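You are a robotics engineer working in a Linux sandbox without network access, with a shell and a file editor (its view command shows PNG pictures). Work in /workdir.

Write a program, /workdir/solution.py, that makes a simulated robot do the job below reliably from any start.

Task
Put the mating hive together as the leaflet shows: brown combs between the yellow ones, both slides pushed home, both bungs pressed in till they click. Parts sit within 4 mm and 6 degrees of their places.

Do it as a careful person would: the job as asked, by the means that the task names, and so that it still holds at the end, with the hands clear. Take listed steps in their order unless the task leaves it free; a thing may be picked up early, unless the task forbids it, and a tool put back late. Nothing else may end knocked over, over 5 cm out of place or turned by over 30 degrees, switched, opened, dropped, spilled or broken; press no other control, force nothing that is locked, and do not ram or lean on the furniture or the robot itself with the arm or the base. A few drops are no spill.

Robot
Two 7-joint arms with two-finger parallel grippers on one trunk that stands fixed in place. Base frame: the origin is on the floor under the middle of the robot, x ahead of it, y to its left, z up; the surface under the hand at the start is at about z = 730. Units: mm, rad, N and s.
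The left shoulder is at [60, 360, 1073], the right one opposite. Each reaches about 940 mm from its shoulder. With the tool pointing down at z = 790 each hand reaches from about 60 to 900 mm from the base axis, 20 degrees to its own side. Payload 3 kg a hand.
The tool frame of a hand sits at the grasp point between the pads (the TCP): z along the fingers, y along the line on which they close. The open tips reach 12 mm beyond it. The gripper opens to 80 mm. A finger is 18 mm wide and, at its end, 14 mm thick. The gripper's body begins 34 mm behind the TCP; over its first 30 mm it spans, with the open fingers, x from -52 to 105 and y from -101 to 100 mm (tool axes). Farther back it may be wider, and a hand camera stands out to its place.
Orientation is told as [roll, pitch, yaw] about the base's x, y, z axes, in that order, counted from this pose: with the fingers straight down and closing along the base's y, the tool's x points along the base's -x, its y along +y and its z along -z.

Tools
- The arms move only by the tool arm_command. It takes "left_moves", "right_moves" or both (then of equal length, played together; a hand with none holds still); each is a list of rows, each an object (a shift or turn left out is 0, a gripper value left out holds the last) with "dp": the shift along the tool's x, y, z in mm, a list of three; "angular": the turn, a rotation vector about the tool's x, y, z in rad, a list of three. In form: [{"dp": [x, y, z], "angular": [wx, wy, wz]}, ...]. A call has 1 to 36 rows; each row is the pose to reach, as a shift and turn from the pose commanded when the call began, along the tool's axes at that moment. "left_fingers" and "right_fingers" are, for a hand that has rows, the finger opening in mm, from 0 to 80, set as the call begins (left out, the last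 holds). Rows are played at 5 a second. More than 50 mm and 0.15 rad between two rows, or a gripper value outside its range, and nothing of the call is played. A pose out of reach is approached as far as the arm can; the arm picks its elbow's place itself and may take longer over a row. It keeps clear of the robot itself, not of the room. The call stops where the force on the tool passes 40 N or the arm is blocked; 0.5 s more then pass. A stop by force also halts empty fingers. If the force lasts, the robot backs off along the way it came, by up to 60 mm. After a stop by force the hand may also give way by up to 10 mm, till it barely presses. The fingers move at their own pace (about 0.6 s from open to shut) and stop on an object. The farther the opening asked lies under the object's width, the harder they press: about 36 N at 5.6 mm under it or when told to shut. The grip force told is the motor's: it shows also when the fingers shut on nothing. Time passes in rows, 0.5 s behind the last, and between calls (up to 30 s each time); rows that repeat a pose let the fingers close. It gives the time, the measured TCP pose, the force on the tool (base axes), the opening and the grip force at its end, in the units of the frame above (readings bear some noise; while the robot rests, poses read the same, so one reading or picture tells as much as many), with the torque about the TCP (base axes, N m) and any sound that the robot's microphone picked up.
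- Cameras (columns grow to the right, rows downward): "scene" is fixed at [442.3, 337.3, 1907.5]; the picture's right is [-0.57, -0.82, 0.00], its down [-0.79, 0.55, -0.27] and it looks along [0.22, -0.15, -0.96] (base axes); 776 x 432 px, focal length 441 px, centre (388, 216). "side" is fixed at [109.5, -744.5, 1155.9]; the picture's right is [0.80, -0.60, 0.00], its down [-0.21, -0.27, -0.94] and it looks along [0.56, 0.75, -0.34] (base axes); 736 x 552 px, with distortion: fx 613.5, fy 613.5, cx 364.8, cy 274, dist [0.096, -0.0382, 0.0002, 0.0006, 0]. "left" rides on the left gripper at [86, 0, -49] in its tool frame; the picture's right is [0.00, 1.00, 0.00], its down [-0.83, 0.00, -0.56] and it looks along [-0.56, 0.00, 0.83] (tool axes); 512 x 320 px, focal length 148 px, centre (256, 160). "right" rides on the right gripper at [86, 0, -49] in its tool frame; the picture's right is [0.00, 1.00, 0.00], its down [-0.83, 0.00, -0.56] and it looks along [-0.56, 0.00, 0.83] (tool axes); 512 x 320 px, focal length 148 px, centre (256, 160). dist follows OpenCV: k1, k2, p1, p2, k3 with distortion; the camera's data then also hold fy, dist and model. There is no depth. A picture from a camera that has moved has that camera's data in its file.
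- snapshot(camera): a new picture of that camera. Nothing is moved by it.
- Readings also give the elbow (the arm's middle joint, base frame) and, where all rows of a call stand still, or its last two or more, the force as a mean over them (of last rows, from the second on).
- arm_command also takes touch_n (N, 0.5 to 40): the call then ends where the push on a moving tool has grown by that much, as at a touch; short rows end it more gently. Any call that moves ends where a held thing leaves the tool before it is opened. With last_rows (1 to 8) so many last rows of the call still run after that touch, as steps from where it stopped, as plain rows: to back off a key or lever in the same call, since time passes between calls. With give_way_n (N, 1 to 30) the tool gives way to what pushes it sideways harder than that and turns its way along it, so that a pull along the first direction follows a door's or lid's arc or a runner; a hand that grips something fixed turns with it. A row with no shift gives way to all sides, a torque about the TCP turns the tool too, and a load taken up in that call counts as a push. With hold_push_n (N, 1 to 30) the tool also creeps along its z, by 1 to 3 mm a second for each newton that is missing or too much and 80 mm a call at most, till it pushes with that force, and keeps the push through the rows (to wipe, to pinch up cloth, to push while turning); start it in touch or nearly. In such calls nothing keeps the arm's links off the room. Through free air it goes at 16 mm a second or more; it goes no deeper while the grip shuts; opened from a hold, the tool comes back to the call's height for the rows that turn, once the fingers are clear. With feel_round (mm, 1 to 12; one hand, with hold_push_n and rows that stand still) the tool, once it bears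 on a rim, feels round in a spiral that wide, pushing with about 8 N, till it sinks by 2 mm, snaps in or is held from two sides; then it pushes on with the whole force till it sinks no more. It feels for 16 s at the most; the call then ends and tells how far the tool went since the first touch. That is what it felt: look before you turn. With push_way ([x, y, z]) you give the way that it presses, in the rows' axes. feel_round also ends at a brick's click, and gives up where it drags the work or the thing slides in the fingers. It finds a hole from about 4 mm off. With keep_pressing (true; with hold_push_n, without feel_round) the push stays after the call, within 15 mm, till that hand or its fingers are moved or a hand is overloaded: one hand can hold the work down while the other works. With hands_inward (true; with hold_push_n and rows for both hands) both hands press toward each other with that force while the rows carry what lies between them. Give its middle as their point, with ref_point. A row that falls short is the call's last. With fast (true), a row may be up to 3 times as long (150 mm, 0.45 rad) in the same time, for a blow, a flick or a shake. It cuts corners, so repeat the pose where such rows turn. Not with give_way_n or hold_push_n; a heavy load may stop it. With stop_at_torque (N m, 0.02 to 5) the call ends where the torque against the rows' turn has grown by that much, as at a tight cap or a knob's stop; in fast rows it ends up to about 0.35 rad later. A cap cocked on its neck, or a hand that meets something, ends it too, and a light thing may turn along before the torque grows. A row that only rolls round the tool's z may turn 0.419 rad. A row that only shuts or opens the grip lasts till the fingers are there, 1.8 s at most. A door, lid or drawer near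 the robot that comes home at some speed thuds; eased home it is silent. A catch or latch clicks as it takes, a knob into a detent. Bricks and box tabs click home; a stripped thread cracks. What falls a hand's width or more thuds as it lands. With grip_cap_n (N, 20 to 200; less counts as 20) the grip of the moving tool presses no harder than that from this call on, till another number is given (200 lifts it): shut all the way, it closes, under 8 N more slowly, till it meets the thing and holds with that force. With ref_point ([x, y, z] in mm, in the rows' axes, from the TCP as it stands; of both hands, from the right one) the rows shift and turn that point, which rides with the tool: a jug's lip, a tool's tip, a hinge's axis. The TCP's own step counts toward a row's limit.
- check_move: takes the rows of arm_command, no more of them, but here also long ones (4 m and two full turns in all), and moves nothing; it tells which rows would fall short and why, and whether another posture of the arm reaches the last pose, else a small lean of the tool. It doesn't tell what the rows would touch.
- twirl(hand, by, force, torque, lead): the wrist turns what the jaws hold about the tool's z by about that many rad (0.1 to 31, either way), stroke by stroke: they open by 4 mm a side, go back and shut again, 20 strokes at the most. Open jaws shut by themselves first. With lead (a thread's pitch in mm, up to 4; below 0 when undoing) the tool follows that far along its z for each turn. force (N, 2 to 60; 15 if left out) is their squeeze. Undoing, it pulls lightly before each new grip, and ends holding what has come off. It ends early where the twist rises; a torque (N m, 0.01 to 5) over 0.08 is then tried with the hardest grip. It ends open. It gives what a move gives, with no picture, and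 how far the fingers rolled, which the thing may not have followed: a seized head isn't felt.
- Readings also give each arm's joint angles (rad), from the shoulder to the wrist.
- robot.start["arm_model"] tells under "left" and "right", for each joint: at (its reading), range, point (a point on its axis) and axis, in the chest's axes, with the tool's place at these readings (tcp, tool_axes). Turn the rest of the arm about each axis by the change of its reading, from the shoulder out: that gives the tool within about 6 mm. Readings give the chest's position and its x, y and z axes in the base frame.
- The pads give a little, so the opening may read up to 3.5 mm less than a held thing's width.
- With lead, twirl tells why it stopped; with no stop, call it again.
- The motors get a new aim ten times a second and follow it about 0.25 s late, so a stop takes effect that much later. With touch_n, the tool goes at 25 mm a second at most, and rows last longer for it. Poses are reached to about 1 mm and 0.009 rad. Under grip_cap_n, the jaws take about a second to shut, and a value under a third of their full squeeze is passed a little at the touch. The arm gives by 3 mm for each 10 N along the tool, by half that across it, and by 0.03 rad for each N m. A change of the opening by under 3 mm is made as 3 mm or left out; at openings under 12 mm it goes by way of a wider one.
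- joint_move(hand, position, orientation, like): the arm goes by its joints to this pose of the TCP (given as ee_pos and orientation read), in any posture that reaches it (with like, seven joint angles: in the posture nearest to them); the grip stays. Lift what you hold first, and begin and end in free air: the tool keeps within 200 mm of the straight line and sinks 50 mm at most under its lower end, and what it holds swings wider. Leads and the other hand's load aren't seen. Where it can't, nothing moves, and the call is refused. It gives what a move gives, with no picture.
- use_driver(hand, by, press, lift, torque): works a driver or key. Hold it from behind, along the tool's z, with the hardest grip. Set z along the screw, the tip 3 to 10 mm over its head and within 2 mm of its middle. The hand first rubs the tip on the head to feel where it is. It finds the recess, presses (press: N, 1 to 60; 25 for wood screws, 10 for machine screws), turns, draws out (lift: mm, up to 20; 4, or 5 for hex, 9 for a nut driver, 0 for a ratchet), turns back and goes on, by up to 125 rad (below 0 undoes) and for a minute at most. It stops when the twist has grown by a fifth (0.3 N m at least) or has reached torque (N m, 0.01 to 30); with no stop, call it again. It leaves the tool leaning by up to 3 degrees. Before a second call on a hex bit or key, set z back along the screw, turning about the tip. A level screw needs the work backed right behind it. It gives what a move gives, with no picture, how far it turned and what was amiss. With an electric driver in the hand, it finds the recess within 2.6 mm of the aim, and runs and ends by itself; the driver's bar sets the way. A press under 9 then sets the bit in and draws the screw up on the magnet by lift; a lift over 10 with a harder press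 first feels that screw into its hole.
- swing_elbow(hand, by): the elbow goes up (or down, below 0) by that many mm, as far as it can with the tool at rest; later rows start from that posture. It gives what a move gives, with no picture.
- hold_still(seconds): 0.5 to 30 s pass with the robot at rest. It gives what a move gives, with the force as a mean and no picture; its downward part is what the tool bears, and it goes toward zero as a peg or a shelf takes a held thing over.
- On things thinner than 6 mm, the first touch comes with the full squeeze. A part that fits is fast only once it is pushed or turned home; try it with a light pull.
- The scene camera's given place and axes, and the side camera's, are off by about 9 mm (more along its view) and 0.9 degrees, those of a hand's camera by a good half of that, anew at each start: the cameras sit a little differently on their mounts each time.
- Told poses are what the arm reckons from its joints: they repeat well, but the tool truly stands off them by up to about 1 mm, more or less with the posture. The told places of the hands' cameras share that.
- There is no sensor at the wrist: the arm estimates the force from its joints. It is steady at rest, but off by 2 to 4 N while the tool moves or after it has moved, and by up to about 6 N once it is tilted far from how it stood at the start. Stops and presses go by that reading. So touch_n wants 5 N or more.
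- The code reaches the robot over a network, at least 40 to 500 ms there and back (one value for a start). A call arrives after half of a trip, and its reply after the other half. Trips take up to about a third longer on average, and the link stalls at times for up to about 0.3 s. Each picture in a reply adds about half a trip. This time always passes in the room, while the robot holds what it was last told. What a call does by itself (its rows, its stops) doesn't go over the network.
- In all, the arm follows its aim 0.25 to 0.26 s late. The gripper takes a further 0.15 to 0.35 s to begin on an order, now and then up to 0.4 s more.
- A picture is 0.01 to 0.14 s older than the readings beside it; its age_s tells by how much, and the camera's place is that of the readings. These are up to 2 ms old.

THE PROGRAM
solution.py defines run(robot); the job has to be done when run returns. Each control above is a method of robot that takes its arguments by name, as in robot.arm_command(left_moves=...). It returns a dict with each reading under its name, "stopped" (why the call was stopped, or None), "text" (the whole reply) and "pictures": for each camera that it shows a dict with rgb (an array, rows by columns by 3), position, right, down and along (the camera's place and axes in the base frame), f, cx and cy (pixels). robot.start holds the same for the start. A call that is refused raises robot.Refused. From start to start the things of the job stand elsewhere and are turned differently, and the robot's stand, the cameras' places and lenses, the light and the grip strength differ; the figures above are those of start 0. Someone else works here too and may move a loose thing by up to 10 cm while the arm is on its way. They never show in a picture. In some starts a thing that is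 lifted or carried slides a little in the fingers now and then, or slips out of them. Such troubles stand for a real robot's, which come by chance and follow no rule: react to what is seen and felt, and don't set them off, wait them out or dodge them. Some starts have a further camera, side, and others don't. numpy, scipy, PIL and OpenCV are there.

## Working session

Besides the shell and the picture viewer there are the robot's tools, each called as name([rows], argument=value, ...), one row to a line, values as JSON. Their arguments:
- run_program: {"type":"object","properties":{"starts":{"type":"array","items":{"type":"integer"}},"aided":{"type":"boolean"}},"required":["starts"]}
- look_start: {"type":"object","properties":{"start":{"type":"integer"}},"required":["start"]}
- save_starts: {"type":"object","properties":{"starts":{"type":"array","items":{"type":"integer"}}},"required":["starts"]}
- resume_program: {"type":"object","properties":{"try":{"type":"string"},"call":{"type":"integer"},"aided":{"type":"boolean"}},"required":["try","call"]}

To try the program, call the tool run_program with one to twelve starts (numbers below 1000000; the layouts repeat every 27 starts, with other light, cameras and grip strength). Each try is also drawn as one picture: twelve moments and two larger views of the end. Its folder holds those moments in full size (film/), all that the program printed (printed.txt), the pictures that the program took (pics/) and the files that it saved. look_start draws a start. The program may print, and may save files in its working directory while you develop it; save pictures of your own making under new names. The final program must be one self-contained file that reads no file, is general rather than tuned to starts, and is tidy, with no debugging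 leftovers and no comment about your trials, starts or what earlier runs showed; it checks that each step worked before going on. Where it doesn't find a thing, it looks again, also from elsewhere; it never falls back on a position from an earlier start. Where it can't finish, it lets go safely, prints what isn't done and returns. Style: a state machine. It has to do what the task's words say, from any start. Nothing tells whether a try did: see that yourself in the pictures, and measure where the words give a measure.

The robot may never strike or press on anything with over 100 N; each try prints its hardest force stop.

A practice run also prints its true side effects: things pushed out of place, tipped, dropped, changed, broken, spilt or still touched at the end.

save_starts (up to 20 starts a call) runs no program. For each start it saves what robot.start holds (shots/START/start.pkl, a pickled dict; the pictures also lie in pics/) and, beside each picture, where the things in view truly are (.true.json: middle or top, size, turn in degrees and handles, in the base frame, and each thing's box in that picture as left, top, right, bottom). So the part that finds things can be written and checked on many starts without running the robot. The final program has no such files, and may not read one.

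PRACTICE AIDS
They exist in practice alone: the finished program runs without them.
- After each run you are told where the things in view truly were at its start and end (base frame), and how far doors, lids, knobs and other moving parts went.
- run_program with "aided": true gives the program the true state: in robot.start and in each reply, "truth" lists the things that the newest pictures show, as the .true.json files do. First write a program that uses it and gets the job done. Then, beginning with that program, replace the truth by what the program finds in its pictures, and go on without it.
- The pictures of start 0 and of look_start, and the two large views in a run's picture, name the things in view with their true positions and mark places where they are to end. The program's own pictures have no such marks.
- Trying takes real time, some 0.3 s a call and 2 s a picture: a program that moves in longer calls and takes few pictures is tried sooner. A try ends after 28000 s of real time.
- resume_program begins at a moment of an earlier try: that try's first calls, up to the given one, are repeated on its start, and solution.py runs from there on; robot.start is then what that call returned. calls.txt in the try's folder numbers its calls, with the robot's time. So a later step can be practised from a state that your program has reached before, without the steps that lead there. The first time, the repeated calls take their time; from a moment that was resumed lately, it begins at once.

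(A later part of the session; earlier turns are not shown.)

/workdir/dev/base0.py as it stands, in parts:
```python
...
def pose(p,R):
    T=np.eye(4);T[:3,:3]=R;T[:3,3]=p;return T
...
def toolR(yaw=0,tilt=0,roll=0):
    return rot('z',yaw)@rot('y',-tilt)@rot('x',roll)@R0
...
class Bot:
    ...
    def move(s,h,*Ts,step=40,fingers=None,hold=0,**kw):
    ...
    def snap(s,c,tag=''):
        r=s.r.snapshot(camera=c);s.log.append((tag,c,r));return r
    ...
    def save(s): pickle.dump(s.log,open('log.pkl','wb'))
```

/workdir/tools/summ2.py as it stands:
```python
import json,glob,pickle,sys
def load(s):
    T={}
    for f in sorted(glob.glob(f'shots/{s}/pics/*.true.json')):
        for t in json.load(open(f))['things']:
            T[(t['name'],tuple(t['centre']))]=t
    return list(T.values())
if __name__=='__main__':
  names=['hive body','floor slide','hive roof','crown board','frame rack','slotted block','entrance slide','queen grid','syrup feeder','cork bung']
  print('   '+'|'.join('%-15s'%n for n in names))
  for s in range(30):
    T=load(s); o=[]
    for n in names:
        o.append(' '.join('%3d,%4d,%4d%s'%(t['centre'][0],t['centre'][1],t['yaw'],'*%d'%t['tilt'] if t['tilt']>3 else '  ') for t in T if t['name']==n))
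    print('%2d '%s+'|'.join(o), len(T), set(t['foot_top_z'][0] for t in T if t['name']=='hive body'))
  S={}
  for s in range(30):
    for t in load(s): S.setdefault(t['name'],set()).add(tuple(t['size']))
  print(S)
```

View /workdir/v/a.png

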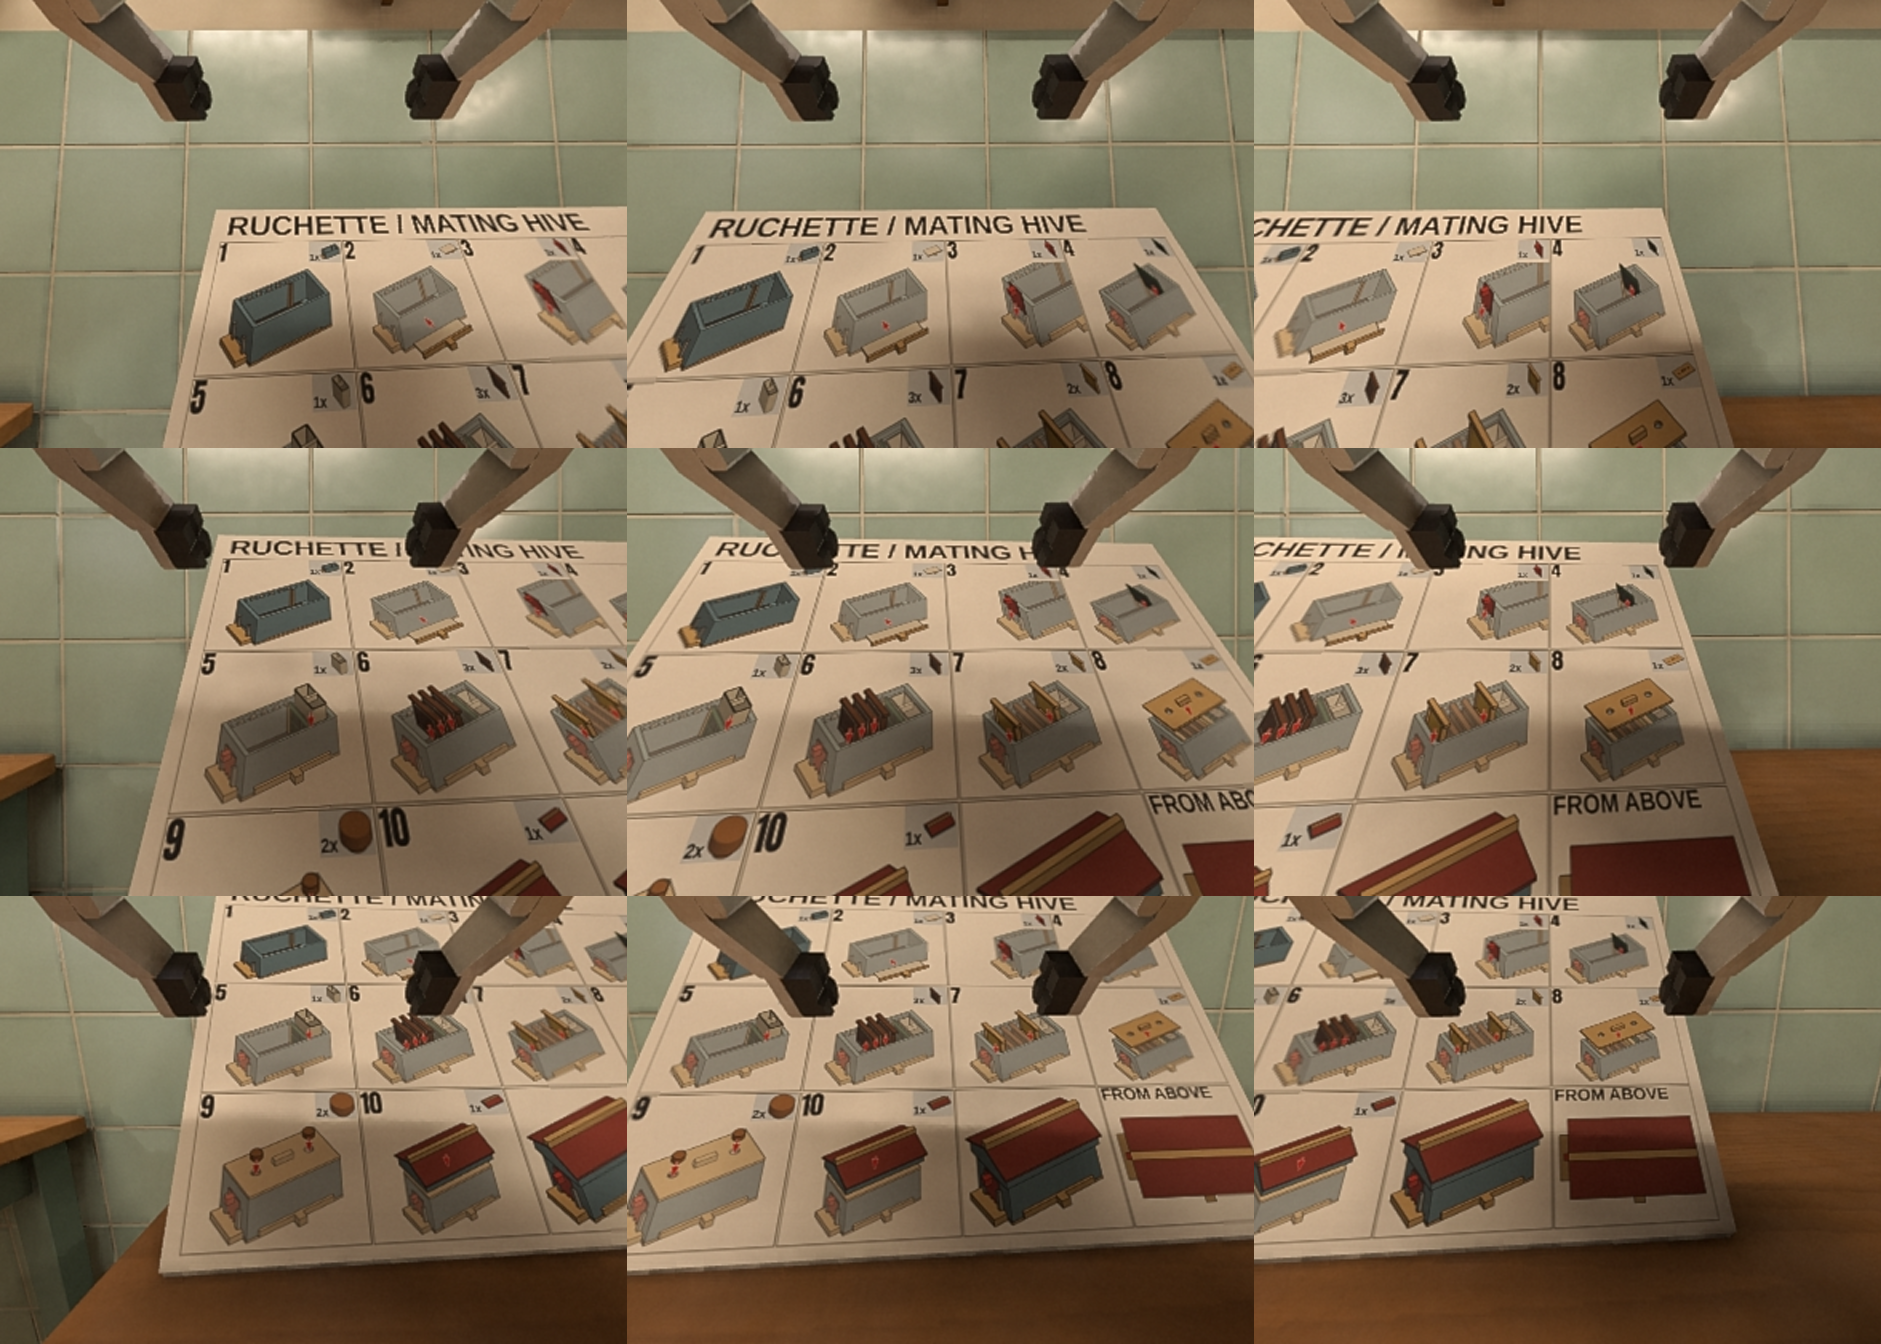

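```bash
cd /workdir && cat > dev/e2.py <<'EOF'
def run(robot):
    b=Bot(robot)
    def v(h,p,yaw,tilt,roll=0,tag=''):
        b.move(h,pose(p,toolR(yaw,tilt,roll))); b.snap(h,tag)
    b.move('right',pose([520,-420,1080],toolR(0,0)))
    for p,yaw,t in [([600,300,1050],0,-25),([650,300,1000],-60,-25),([650,250,1000],50,-25),([650,300,930],0,-30),([620,300,885],0,-25),([600,240,885],-85,-10),
                    ([660,140,900],85,0),([650,40,900],0,-25),([640,60,820],0,-15),([720,40,800],0,25),([800,40,905],0,20),([850,40,905],0,30),
                    ([790,120,900],-40,0),([820,120,900],-80,0),([820,170,890],-80,0),([815,235,815],-81,12),([800,260,880],-81,0),
                    ([800,400,900],0,-10),([790,400,820],0,-10),([780,400,810],-90,0),([700,420,920],-90,0),([620,440,900],-90,10)]:
        v('left',p,yaw,t)
    b.move('left',pose([520,420,1080],toolR(0,0)))
    for p,yaw,t in [([600,-250,1050],0,-25),([650,-300,1000],60,-25),([650,-250,1000],-50,-25),([660,-200,930],0,-30),([650,-150,890],0,0),([640,-130,885],-76,0),([640,-60,850],-76,15),
                    ([640,-150,900],-20,0),([640,-240,900],100,0),([650,-290,880],0,-25),([630,-400,900],0,-25),([630,-400,810],0,0),([750,-380,900],0,0),([850,-350,900],0,10),([800,-300,920],90,0),
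                    ([790,-80,920],60,0),([800,-50,900],99,0)]:
        v('right',p,yaw,t)
    b.move('right',pose([520,-420,1080],toolR(0,0)))
    b.snap('scene');b.snap('side')
    b.save()
EOF
cat dev/base0.py dev/e2.py > solution.py
```

```text
(no output)
```

run_program(starts=[0])

```text
start 0: the program ran to its end; ended at 126 s after 83 calls; force stops 0; side effects: none; picture: runs/004_start0/film.png
truly, at the start (base frame, mm): hive body middle [847.0, 42.0, 792.0], turned -81.0 degrees; floor slide middle [630.0, 35.0, 740.0], turned -88.0 degrees; entrance slide middle [623.0, -138.0, 772.0], turned -76.0 degrees; queen grid middle [639.0, -200.0, 788.0], turned -76.0 degrees; syrup feeder middle [630.0, -287.0, 779.0], turned -91.0 degrees; foundation frame middle [607.0, 262.0, 794.0], turned -87.0 degrees; comb frame middle [601.0, 382.0, 794.0], turned -87.0 degrees; comb frame middle [605.0, 302.0, 794.0], turned -87.0 degrees; comb frame middle [609.0, 222.0, 794.0], turned -87.0 degrees; foundation frame middle [603.0, 342.0, 794.0], turned -87.0 degrees; crown board middle [795.0, 406.0, 743.0], turned -99.0 degrees; hive roof middle [893.0, -335.0, 775.0], turned -13.0 degrees; cork bung middle [594.0, -383.0, 741.0], turned -19.0 degrees; cork bung middle [652.0, -360.0, 741.0], turned -16.0 degrees; slotted block middle [632.0, -174.0, 743.0], turned -76.0 degrees; frame rack middle [605.0, 302.0, 783.0], turned -87.0 degrees
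truly, at the end (base frame, mm): hive body middle [859.0, 44.0, 792.0], turned -83.0 degrees; floor slide middle [630.0, 35.0, 740.0], turned -88.0 degrees; entrance slide middle [623.0, -138.0, 772.0], turned -76.0 degrees; queen grid middle [639.0, -200.0, 788.0], turned -76.0 degrees; syrup feeder middle [630.0, -287.0, 779.0], turned -91.0 degrees; foundation frame middle [607.0, 262.0, 794.0], turned -87.0 degrees; comb frame middle [601.0, 382.0, 794.0], turned -87.0 degrees; comb frame middle [605.0, 302.0, 794.0], turned -87.0 degrees; comb frame middle [609.0, 222.0, 794.0], turned -87.0 degrees; foundation frame middle [603.0, 342.0, 794.0], turned -87.0 degrees; crown board middle [795.0, 406.0, 743.0], turned -99.0 degrees; hive roof middle [893.0, -335.0, 775.0], turned -13.0 degrees; cork bung middle [594.0, -383.0, 741.0], turned -19.0 degrees; cork bung middle [652.0, -360.0, 741.0], turned -16.0 degrees; frame rack middle [605.0, 302.0, 783.0], turned -87.0 degrees; slotted block middle [632.0, -174.0, 743.0], turned -76.0 degrees
 op 80.1 None []
  63.2 left to [700. 420. 920.] err [ 0.8 -0.5  0.4] ang [-0.     0.002  0.002] F [0.4, -0.9, 0.2] op 80.1 None []
  65.2 left to [620. 440. 900.] err [-0.3 -0.2  0.5] ang [ 0.001 -0.007  0.   ] F [0.7, -0.7, 0.3] op 80.1 None []
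  69.3 left to [ 520.  420. 1080.] err [ 1.3 -0.1 -0.2] ang [ 0.002 -0.007  0.002] F [1.2, 0.4, 0.2] op 80.1 None []
  71.2 right to [ 600. -250. 1050.] err [-0.3 -0.2  0.4] ang [-0.005 -0.    -0.003] F [0.1, -0.8, -1.4] op 80.1 None []
  74.4 right to [ 650. -300. 1000.] err [-0.2  0.3 -0.2] ang [-0.001  0.002  0.001] F [1.2, 0.0, -0.8] op 80.1 None []
  78.9 right to [ 650. -250. 1000.] err [-0.2  0.3  0.3] ang [ 0.004  0.001 -0.004] F [-0.5, 1.1, 0.6] op 80.1 None []
  81.9 right to [ 660. -200.  930.] err [-0.6 -0.2  0.6] ang [ 0.002 -0.002  0.002] F [0.9, 1.4, 0.6] op 80.1 None []
  84.4 right to [ 650. -150.  890.] err [-0.3  0.   0.3] ang [ 0.002 -0.    -0.003] F [0.7, 1.4, 0.0] op 80.1 None []
  88.1 right to [ 640. -130.  885.] err [ 0.  -0.5 -0.4] ang [ 0.002 -0.001 -0.008] F [0.0, -1.1, -1.0] op 80.1 None []
  90.2 right to [640. -60. 850.] err [-0.4  0.   0.5] ang [-0.001 -0.002  0.004] F [1.5, 1.1, -0.4] op 80.1 None []
  93.4 right to [ 640. -150.  900.] err [-0.6  0.8  0.7] ang [ 0.003 -0.006  0.007] F [1.4, 0.5, -2.9] op 80.1 None []
  98.3 right to [ 640. -240.  900.] err [-0.8  0.2  0.2] ang [-0.003 -0.001  0.006] F [-1.1, 0.5, -1.2] op 80.1 None []
 102.7 right to [ 650. -290.  880.] err [-0.2  0.4  0.1] ang [ 0.     0.004 -0.002] F [1.7, -0.4, -0.7] op 80.1 None []
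 104.6 right to [ 630. -400.  900.] err [-0.3 -0.1  0.5] ang [0.003 0.002 0.001] F [1.4, 0.2, -0.3] op 80.1 None []
 106.7 right to [ 630. -400.  810.] err [-0.3  0.2  1.3] ang [-0.002  0.002 -0.003] F [1.1, 0.2, -0.1] op 80.1 None []
 108.8 right to [ 750. -380.  900.] err [-0.6 -0.3  0.3] ang [-0.002  0.005 -0.002] F [-0.8, 0.6, -0.3] op 80.1 None []
 110.8 right to [ 850. -350.  900.] err [-0.4 -0.1  0.6] ang [-0.002  0.002 -0.   ] F [-0.5, 0.5, -1.8] op 80.1 None []
 115.0 right to [ 800. -300.  920.] err [-0.1 -0.3  0.2] ang [-0.005 -0.002  0.005] F [0.4, 0.1, -0.9] op 80.1 None []
 117.5 right to [790. -80. 920.] err [-0.3 -0.8  0.2] ang [-0.002  0.001 -0.003] F [0.5, -1.2, -2.3] op 80.1 None []
 120.0 right to [800. -50. 900.] err [-0.3 -0.3  0.9] ang [-0.     0.002  0.003] F [1.1, -0.5, 0.0] op 80.1 None []
 125.2 right to [ 520. -420. 1080.] err [-0.1  1.1 -0.1] ang [-0.     0.    -0.002] F [-2.0, 1.2, -2.0] op 80.1 None []
```

```bash
cd /workdir && head -18 runs/004_start0/printed.txt | cut -c1-130 | tail -10; cat > tools/mont.py <<'EOF'
import cv2,pickle,numpy as np,sys
def mont(ims,cols,out='v/a.png'):
    h=max(i.shape[0] for i in ims);w=max(i.shape[1] for i in ims)
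    ims=[cv2.copyMakeBorder(i,0,h-i.shape[0],0,w-i.shape[1],0) for i in ims]
    while len(ims)%cols: ims.append(np.zeros_like(ims[0]))
    cv2.imwrite(out,np.vstack([np.hstack(ims[i:i+cols]) for i in range(0,len(ims),cols)]))
def gam(im,g=.75): return (255*(im/255.)**g).astype(np.uint8)
if __name__=='__main__':
    L=pickle.load(open(sys.argv[1],'rb'));idx=eval(sys.argv[2]);sc=float(sys.argv[3]);cols=int(sys.argv[4])
    ims=[]
    for i in idx:
        t,c,r=L[i];im=gam(cv2.resize(r['pictures'][c]['rgb'][:,:,::-1],None,fx=sc,fy=sc,interpolation=cv2.INTER_CUBIC))
        cv2.putText(im,str(i),(5,22),0,.7,(0,255,255),2);ims.append(im)
    mont(ims,cols)
EOF
python3 tools/mont.py runs/004_start0/log.pkl "[4,5,6,8,9,10,11,13,14,15,18,19]" 1.25 3
```

```text
  30.8 left to [650.  40. 900.] err [-0.6  0.6 -0.7] ang [ 0.001  0.004 -0.004] F [-0.2, -0.4, 1.4] op 80.1 None []
  32.8 left to [640.  60. 820.] err [ 0.3  0.6 -0.1] ang [ 0.002  0.    -0.003] F [-0.9, -0.1, 1.2] op 80.1 None []
  35.5 left to [720.  40. 800.] err [-0.3  0.1  0.4] ang [0.002 0.    0.004] F [-0.3, 0.2, -0.8] op 80.1 None []
  37.6 left to [800.  40. 905.] err [-0.3  0.5 -0.3] ang [-0.002  0.005  0.002] F [0.4, -0.8, 0.7] op 80.1 None []
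  39.6 left to [850.  40. 905.] err [-0.2 -0.5  0.3] ang [0.002 0.004 0.005] F [1.5, -0.5, 0.9] op 80.1 None []
  42.5 left to [790. 120. 900.] err [-0.7  0.2 -0.3] ang [ 0.004 -0.001  0.   ] F [0.9, -1.1, 0.8] op 80.1 None []
  45.0 left to [820. 120. 900.] err [-0.9  0.6 -0.4] ang [ 0.001  0.    -0.004] F [-0.6, -0.3, -0.8] op 80.1 None []
  46.7 left to [820. 170. 890.] err [ 0.  -1.   0.7] ang [ 0.    -0.002  0.   ] F [-1.1, -1.6, -0.5] op 80.1 None []
  48.8 left to [815. 235. 815.] err [0.1 0.3 0.4] ang [ 0.002 -0.002  0.   ] F [0.1, 1.0, 1.3] op 80.1 None []
  50.5 left to [800. 260. 880.] err [ 0.2  0.  -0.5] ang [ 0.    -0.002  0.002] F [0.7, -0.9, -0.5] op 80.1 None []
```

View /workdir/v/a.png

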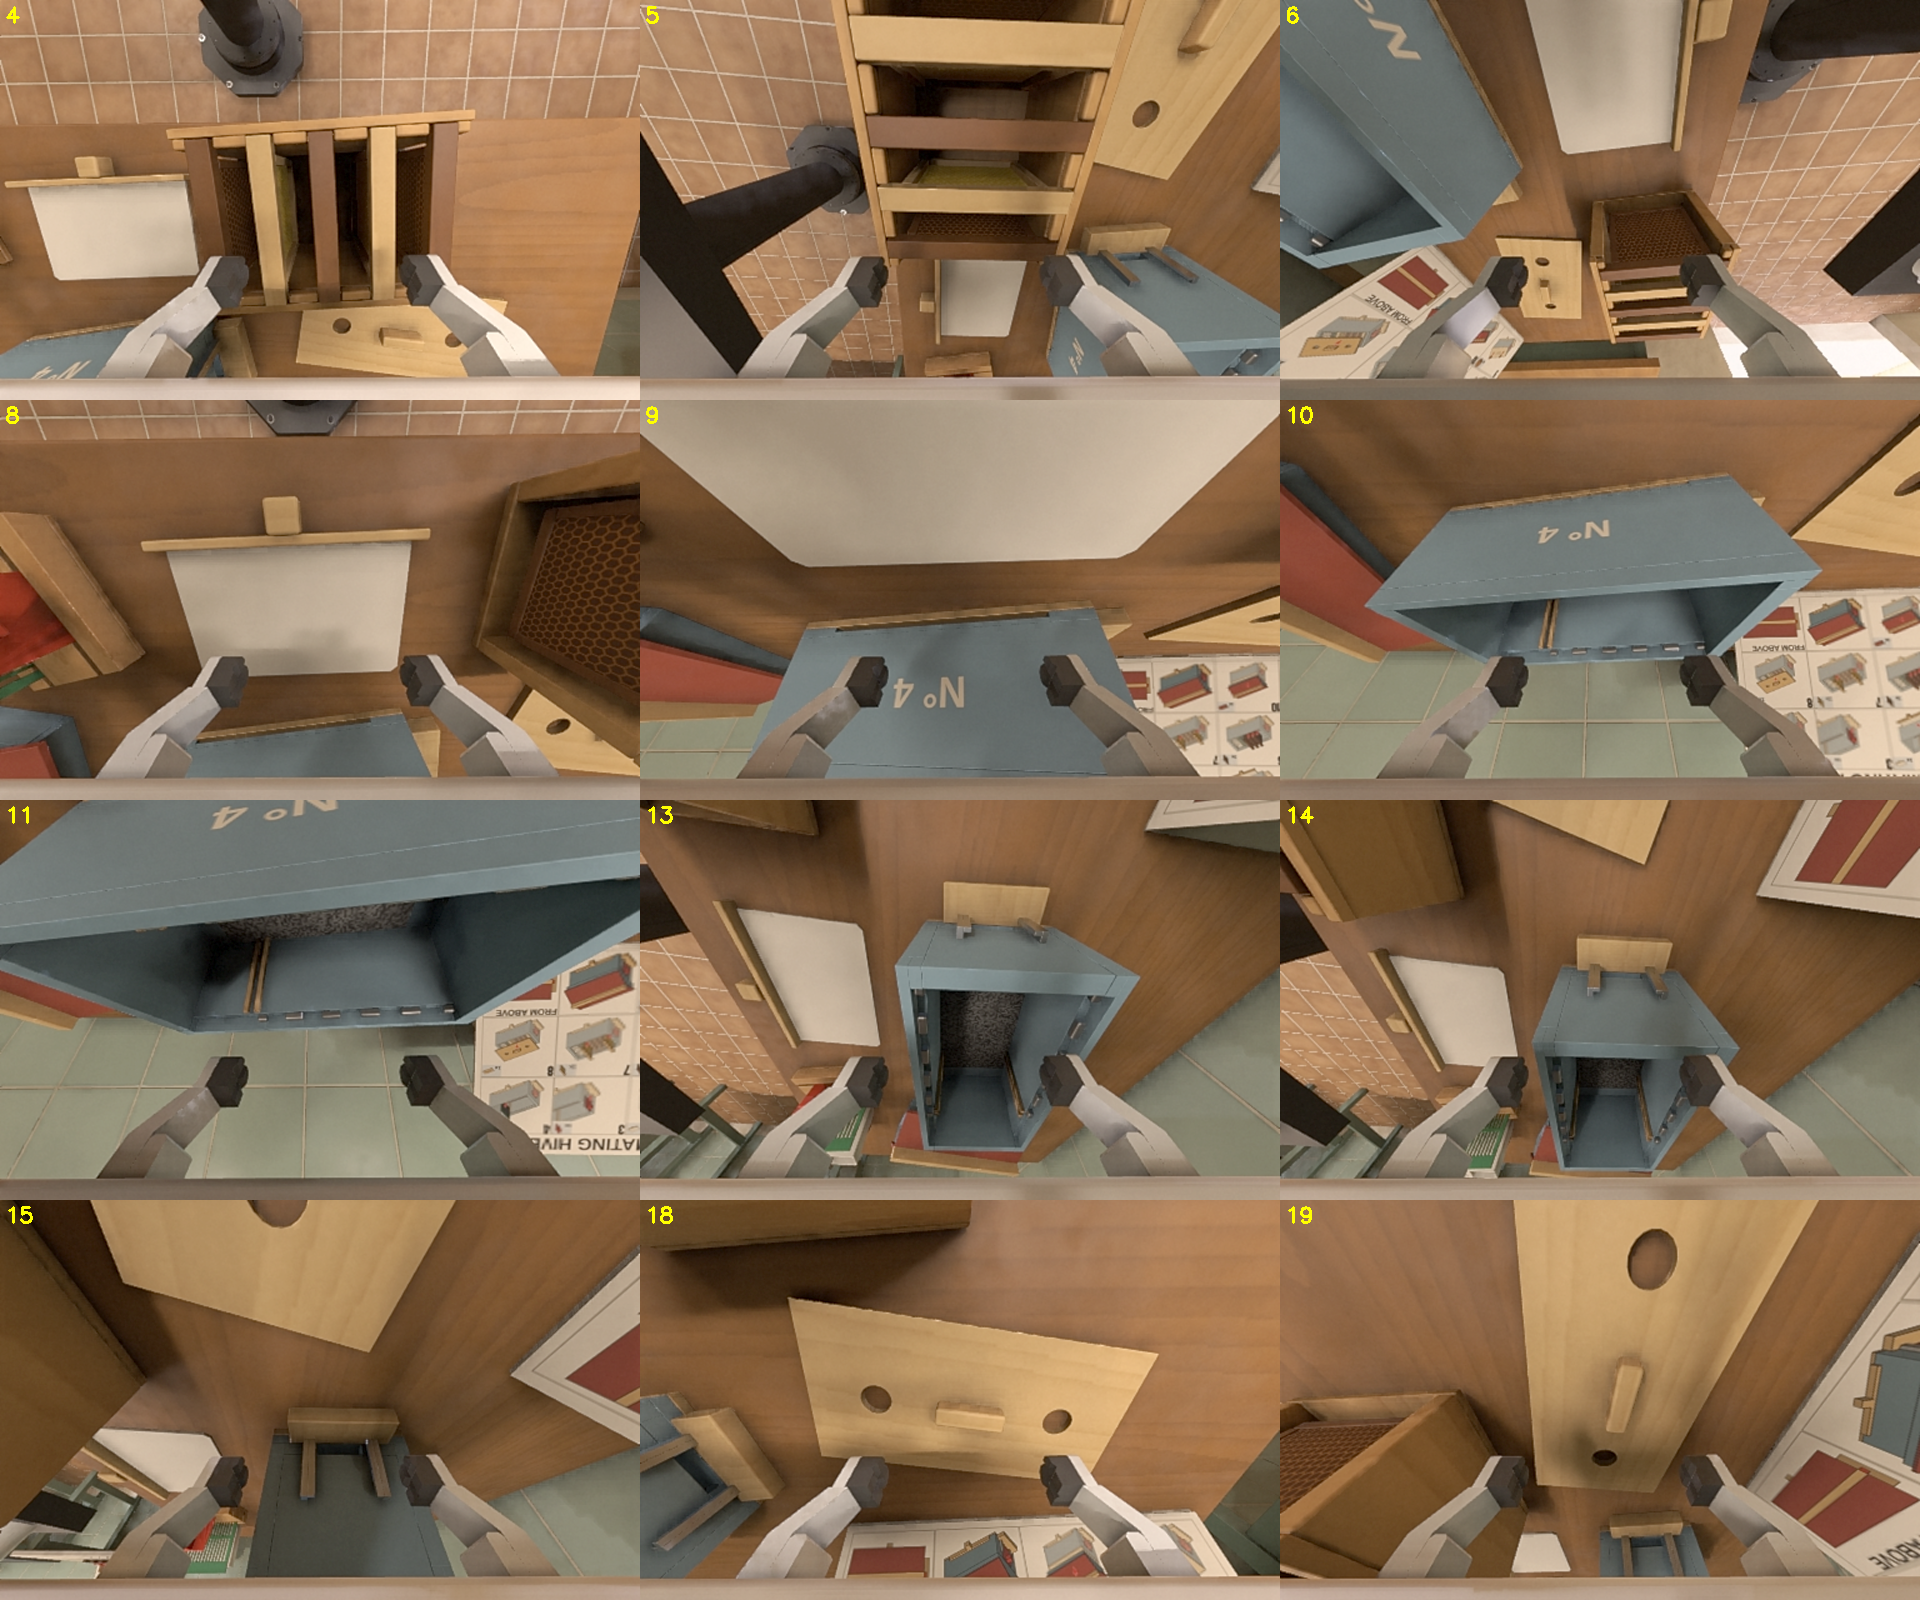

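```bash
cd /workdir && python3 tools/mont.py runs/004_start0/log.pkl "[22,25,26,27,28,29,30,31,33,35,36,38]" 1.25 3
```

```text
(no output)
```

View /workdir/v/a.png

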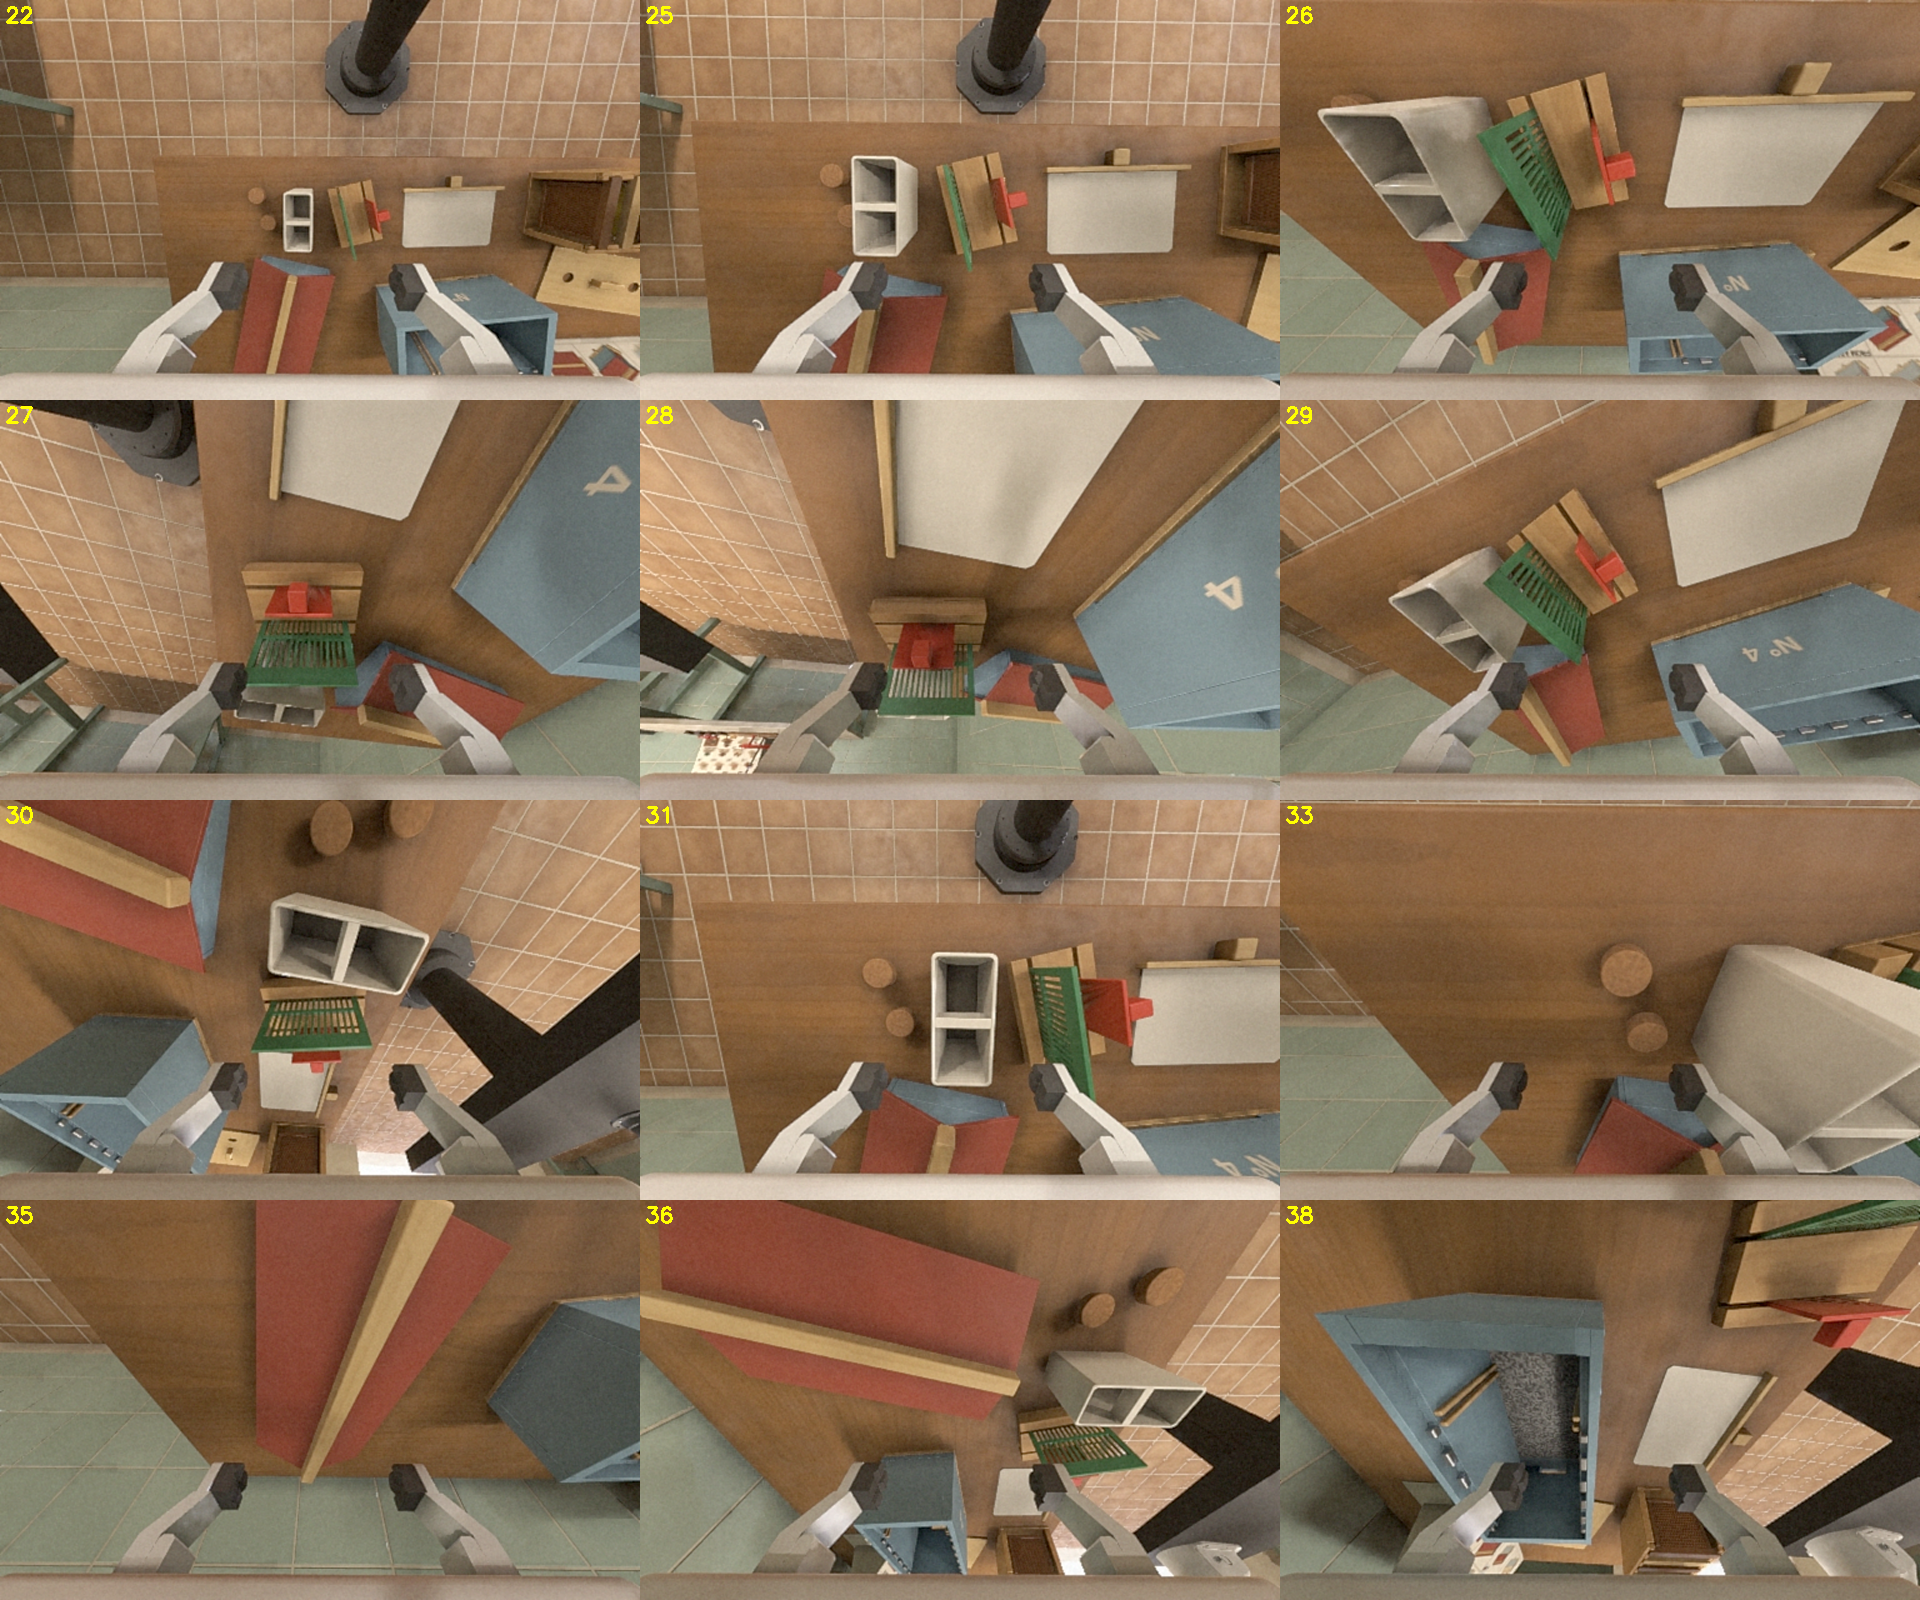

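```bash
cd /workdir && cat > tools/ba.py <<'EOF'
import cv2,pickle,numpy as np,sys
from scipy.spatial.transform import Rotation as Rot
from scipy.optimize import least_squares
def camT(p):
    T=np.eye(4);R=np.array([p['right'],p['down'],p['along']]).T
    T[:3,:3]=Rot.from_matrix(R).as_matrix();T[:3,3]=p['position'];return T
def se3(x):
    T=np.eye(4);T[:3,:3]=Rot.from_rotvec(x[3:6]).as_matrix();T[:3,3]=x[:3];return T
def calib(pics,verbose=True):
    sift=cv2.SIFT_create(contrastThreshold=0.01,enable_precise_upscale=True)
    mask=np.full((320,512),255,np.uint8);mask[195:,60:210]=0;mask[195:,300:460]=0;mask[290:]=0
    K=[sift.detectAndCompute(cv2.cvtColor(p['rgb'],cv2.COLOR_RGB2GRAY),mask) for p in pics]
    Ts=np.array([camT(p) for p in pics]);M=[]
    bf=cv2.BFMatcher()
    for i in range(len(pics)):
        for j in range(i):
            for a,b in bf.knnMatch(K[i][1],K[j][1],k=2):
                if a.distance<.75*b.distance and K[i][0][a.queryIdx].size<8: M.append((i,j,*K[i][0][a.queryIdx].pt,*K[j][0][a.trainIdx].pt))
    M=np.array(M);I=M[:,0].astype(int);J=M[:,1].astype(int);n=len(pics)
    def res(x,full=False):
        T=Ts@se3(x[:6])
        if len(x)>9: T=T@np.array([se3(x[9+6*k:15+6*k]) for k in range(n)])
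        cx,cy,f=(256+x[6],160+x[7],148+x[8])
        a=np.c_[(M[:,2]-cx)/f,(M[:,3]-cy)/f,np.ones(len(M))];b=np.c_[(M[:,4]-cx)/f,(M[:,5]-cy)/f,np.ones(len(M))]
        da=np.einsum('nij,nj->ni',T[I,:3,:3],a);db=np.einsum('nij,nj->ni',T[J,:3,:3],b);t=T[I,:3,3]-T[J,:3,3]
        na=np.cross(t,db);nb=np.cross(da,t);e=(na*da).sum(1)
        ga=np.einsum('nji,nj->ni',T[I,:3,:3],na)[:,:2];gb=np.einsum('nji,nj->ni',T[J,:3,:3],nb)[:,:2]
        r=f*e/np.sqrt((ga**2).sum(1)+(gb**2).sum(1))
        if len(x)>9: r=np.r_[r,(x[9:].reshape(-1,6)/[.5,.5,.5,.001,.001,.001]).ravel()*.3]
        return r
    x=np.zeros(9);r=res(x);keep=abs(r)<8;M,I,J=M[keep],I[keep],J[keep]
    sc=np.r_[1,1,1,.003,.003,.003,1,1,1]
    for fs in(2,.5): x=least_squares(res,x,loss='cauchy',f_scale=fs,x_scale=sc).x
    r=res(x);keep=abs(r)<1.2;M,I,J=M[keep],I[keep],J[keep]
    print(len(M),keep.mean(),'med',np.median(abs(res(x))),x[:3].round(2),np.degrees(x[3:6]).round(2),x[6:9].round(2))
    x=least_squares(res,np.r_[x,np.zeros(6*n)],loss='cauchy',f_scale=.4,x_scale=np.r_[sc,np.tile(sc[:6],n)],max_nfev=15).x
    print('  med',np.median(abs(res(x)[:len(M)])),x[:3].round(2),np.degrees(x[3:6]).round(2),x[6:9].round(2),x[9:].reshape(-1,6).std(0).round(4))
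    return x
if __name__=='__main__':
    L=pickle.load(open(sys.argv[1],'rb'));out={}
    for h in('left','right'):
        pics=[r['pictures'][c] for t,c,r in L if c==h]
        if pics: out[h]=calib(pics)
    pickle.dump(out,open(sys.argv[1].replace('log','cal'),'wb'))
EOF
time python3 tools/ba.py runs/004_start0/log.pkl
```

```text
837 0.7278260869565217 med 0.2510359240088571 [-1.87  3.8   2.3 ] [-0.21 -0.09  0.44] [-0.57 -0.52  0.46]
  med 0.19402963538536497 [-2.    4.41  2.37] [-0.24 -0.08  0.46] [-0.47 -0.3   0.44] [2.961e-01 3.445e-01 2.791e-01 8.000e-04 3.000e-04 7.000e-04]
559 0.588421052631579 med 0.33536446165493267 [ 0.3  -1.6  -2.79] [ 0.21  0.15 -0.52] [-0.48 -0.77 -0.14]
  med 0.25766482953547437 [ 0.44 -1.36 -3.04] [ 0.2   0.19 -0.53] [-0.29 -0.71 -0.31] [3.877e-01 3.059e-01 4.248e-01 1.000e-03 4.000e-04 5.000e-04]
real	0m5.352s
user	0m8.726s
sys	0m0.353s
```

```bash
cd /workdir && cat > tools/ortho.py <<'EOF'
import cv2,pickle,numpy as np,sys
sys.path.insert(0,'/workdir/tools')
from ba import camT,se3
from mont import mont,gam
from scipy.spatial.transform import Rotation as Rot
def load(run):
    L=pickle.load(open(f'/workdir/runs/{run}/log.pkl','rb'));C=pickle.load(open(f'/workdir/runs/{run}/cal.pkl','rb'))
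    V=[];n={'left':0,'right':0}
    for t,c,r in L:
        p=r['pictures'][c];T=camT(p)
        if c in C: T=T@se3(C[c][:6])@se3(C[c][9+6*n[c]:15+6*n[c]]);n[c]+=1
        V.append(dict(rgb=p['rgb'],T=T,f=p['f'],cx=p['cx']-.5,cy=p['cy']-.5,cam=c))
    return V
def P(x,y,yaw,z=730):
    T=np.eye(4);T[:3,:3]=Rot.from_euler('z',yaw,degrees=True).as_matrix();T[:3,3]=x,y,z;return T
def ortho(v,T,axis,val,ur,vr,s=4,tick=10,g=.7):
    ax=[i for i in range(3) if i!=axis]
    u=np.arange(ur[0],ur[1],1/s);w=np.arange(vr[1],vr[0],-1/s)
    X=np.zeros((len(w),len(u),3));X[...,ax[0]]=u[None];X[...,ax[1]]=w[:,None];X[...,axis]=val
    M=np.linalg.inv(v['T'])@T;Y=X@M[:3,:3].T+M[:3,3]
    im=cv2.remap(v['rgb'][:,:,::-1].copy(),(Y[...,0]/Y[...,2]*v['f']+v['cx']).astype('f4'),(Y[...,1]/Y[...,2]*v['f']+v['cy']).astype('f4'),cv2.INTER_CUBIC)
    im=gam(im,g)
    for a in range(int(np.ceil(ur[0]/tick))*tick,int(ur[1]),tick):
        x=int(round((a-ur[0])*s))
        for b in range(int(np.ceil(vr[0]/tick))*tick,int(vr[1]),tick):
            y=int(round((vr[1]-b)*s));im[max(y-1,0):y+1,max(x-1,0):x+1]=(0,255,255) if a%50 and b%50 else (255,0,255)
        if a%(2*tick)==0:cv2.putText(im,str(a),(x-12,12),0,.4,(0,255,255),1)
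    for b in range(int(np.ceil(vr[0]/tick))*tick,int(vr[1]),tick):
        if b%(2*tick)==0:cv2.putText(im,str(b),(0,int((vr[1]-b)*s)+4),0,.4,(0,255,255),1)
    return im
def ray(v,u,w):
    d=v['T'][:3,:3]@[(u-v['cx'])/v['f'],(w-v['cy'])/v['f'],1];return v['T'][:3,3],d/np.linalg.norm(d)
EOF
python3 - <<'EOF'
import sys;sys.path.insert(0,'/workdir/tools')
from ortho import *
V=load('004_start0')
H0=P(847,42,-81)@P(18,0,0,0);H1=P(859,44,-83)@P(18,0,0,0)
a=ortho(V[9],H0,1,-69,(-180,150),(-10,50),s=5)
b=ortho(V[11],H1,1,55,(-150,150),(10,135),s=5.5)
c=np.hstack([ortho(V[15],H1,0,-136,(-75,75),(-10,100),s=3.66),ortho(V[14],H1,2,70,(-175,-115),(-55,55),s=3.66),ortho(V[13],H1,2,70,(-175,-115),(-55,55),s=3.66),ortho(V[14],H1,2,12,(-185,-115),(-55,55),s=3.66),ortho(V[15],H1,0,-143,(-55,55),(-10,100),s=3.66)])
d=np.hstack([ortho(V[13],H1,2,125,(-145,0),(-75,75),s=4),ortho(V[38],H1,2,125,(-30,145),(-75,75),s=4)])
W=1650
cv2.imwrite('/workdir/v/a.png',np.vstack([cv2.copyMakeBorder(i[:,:W],0,4,0,max(0,W-i.shape[1]),0) for i in(a,b,c,d)]))
EOF
```

```text
(no output)
```

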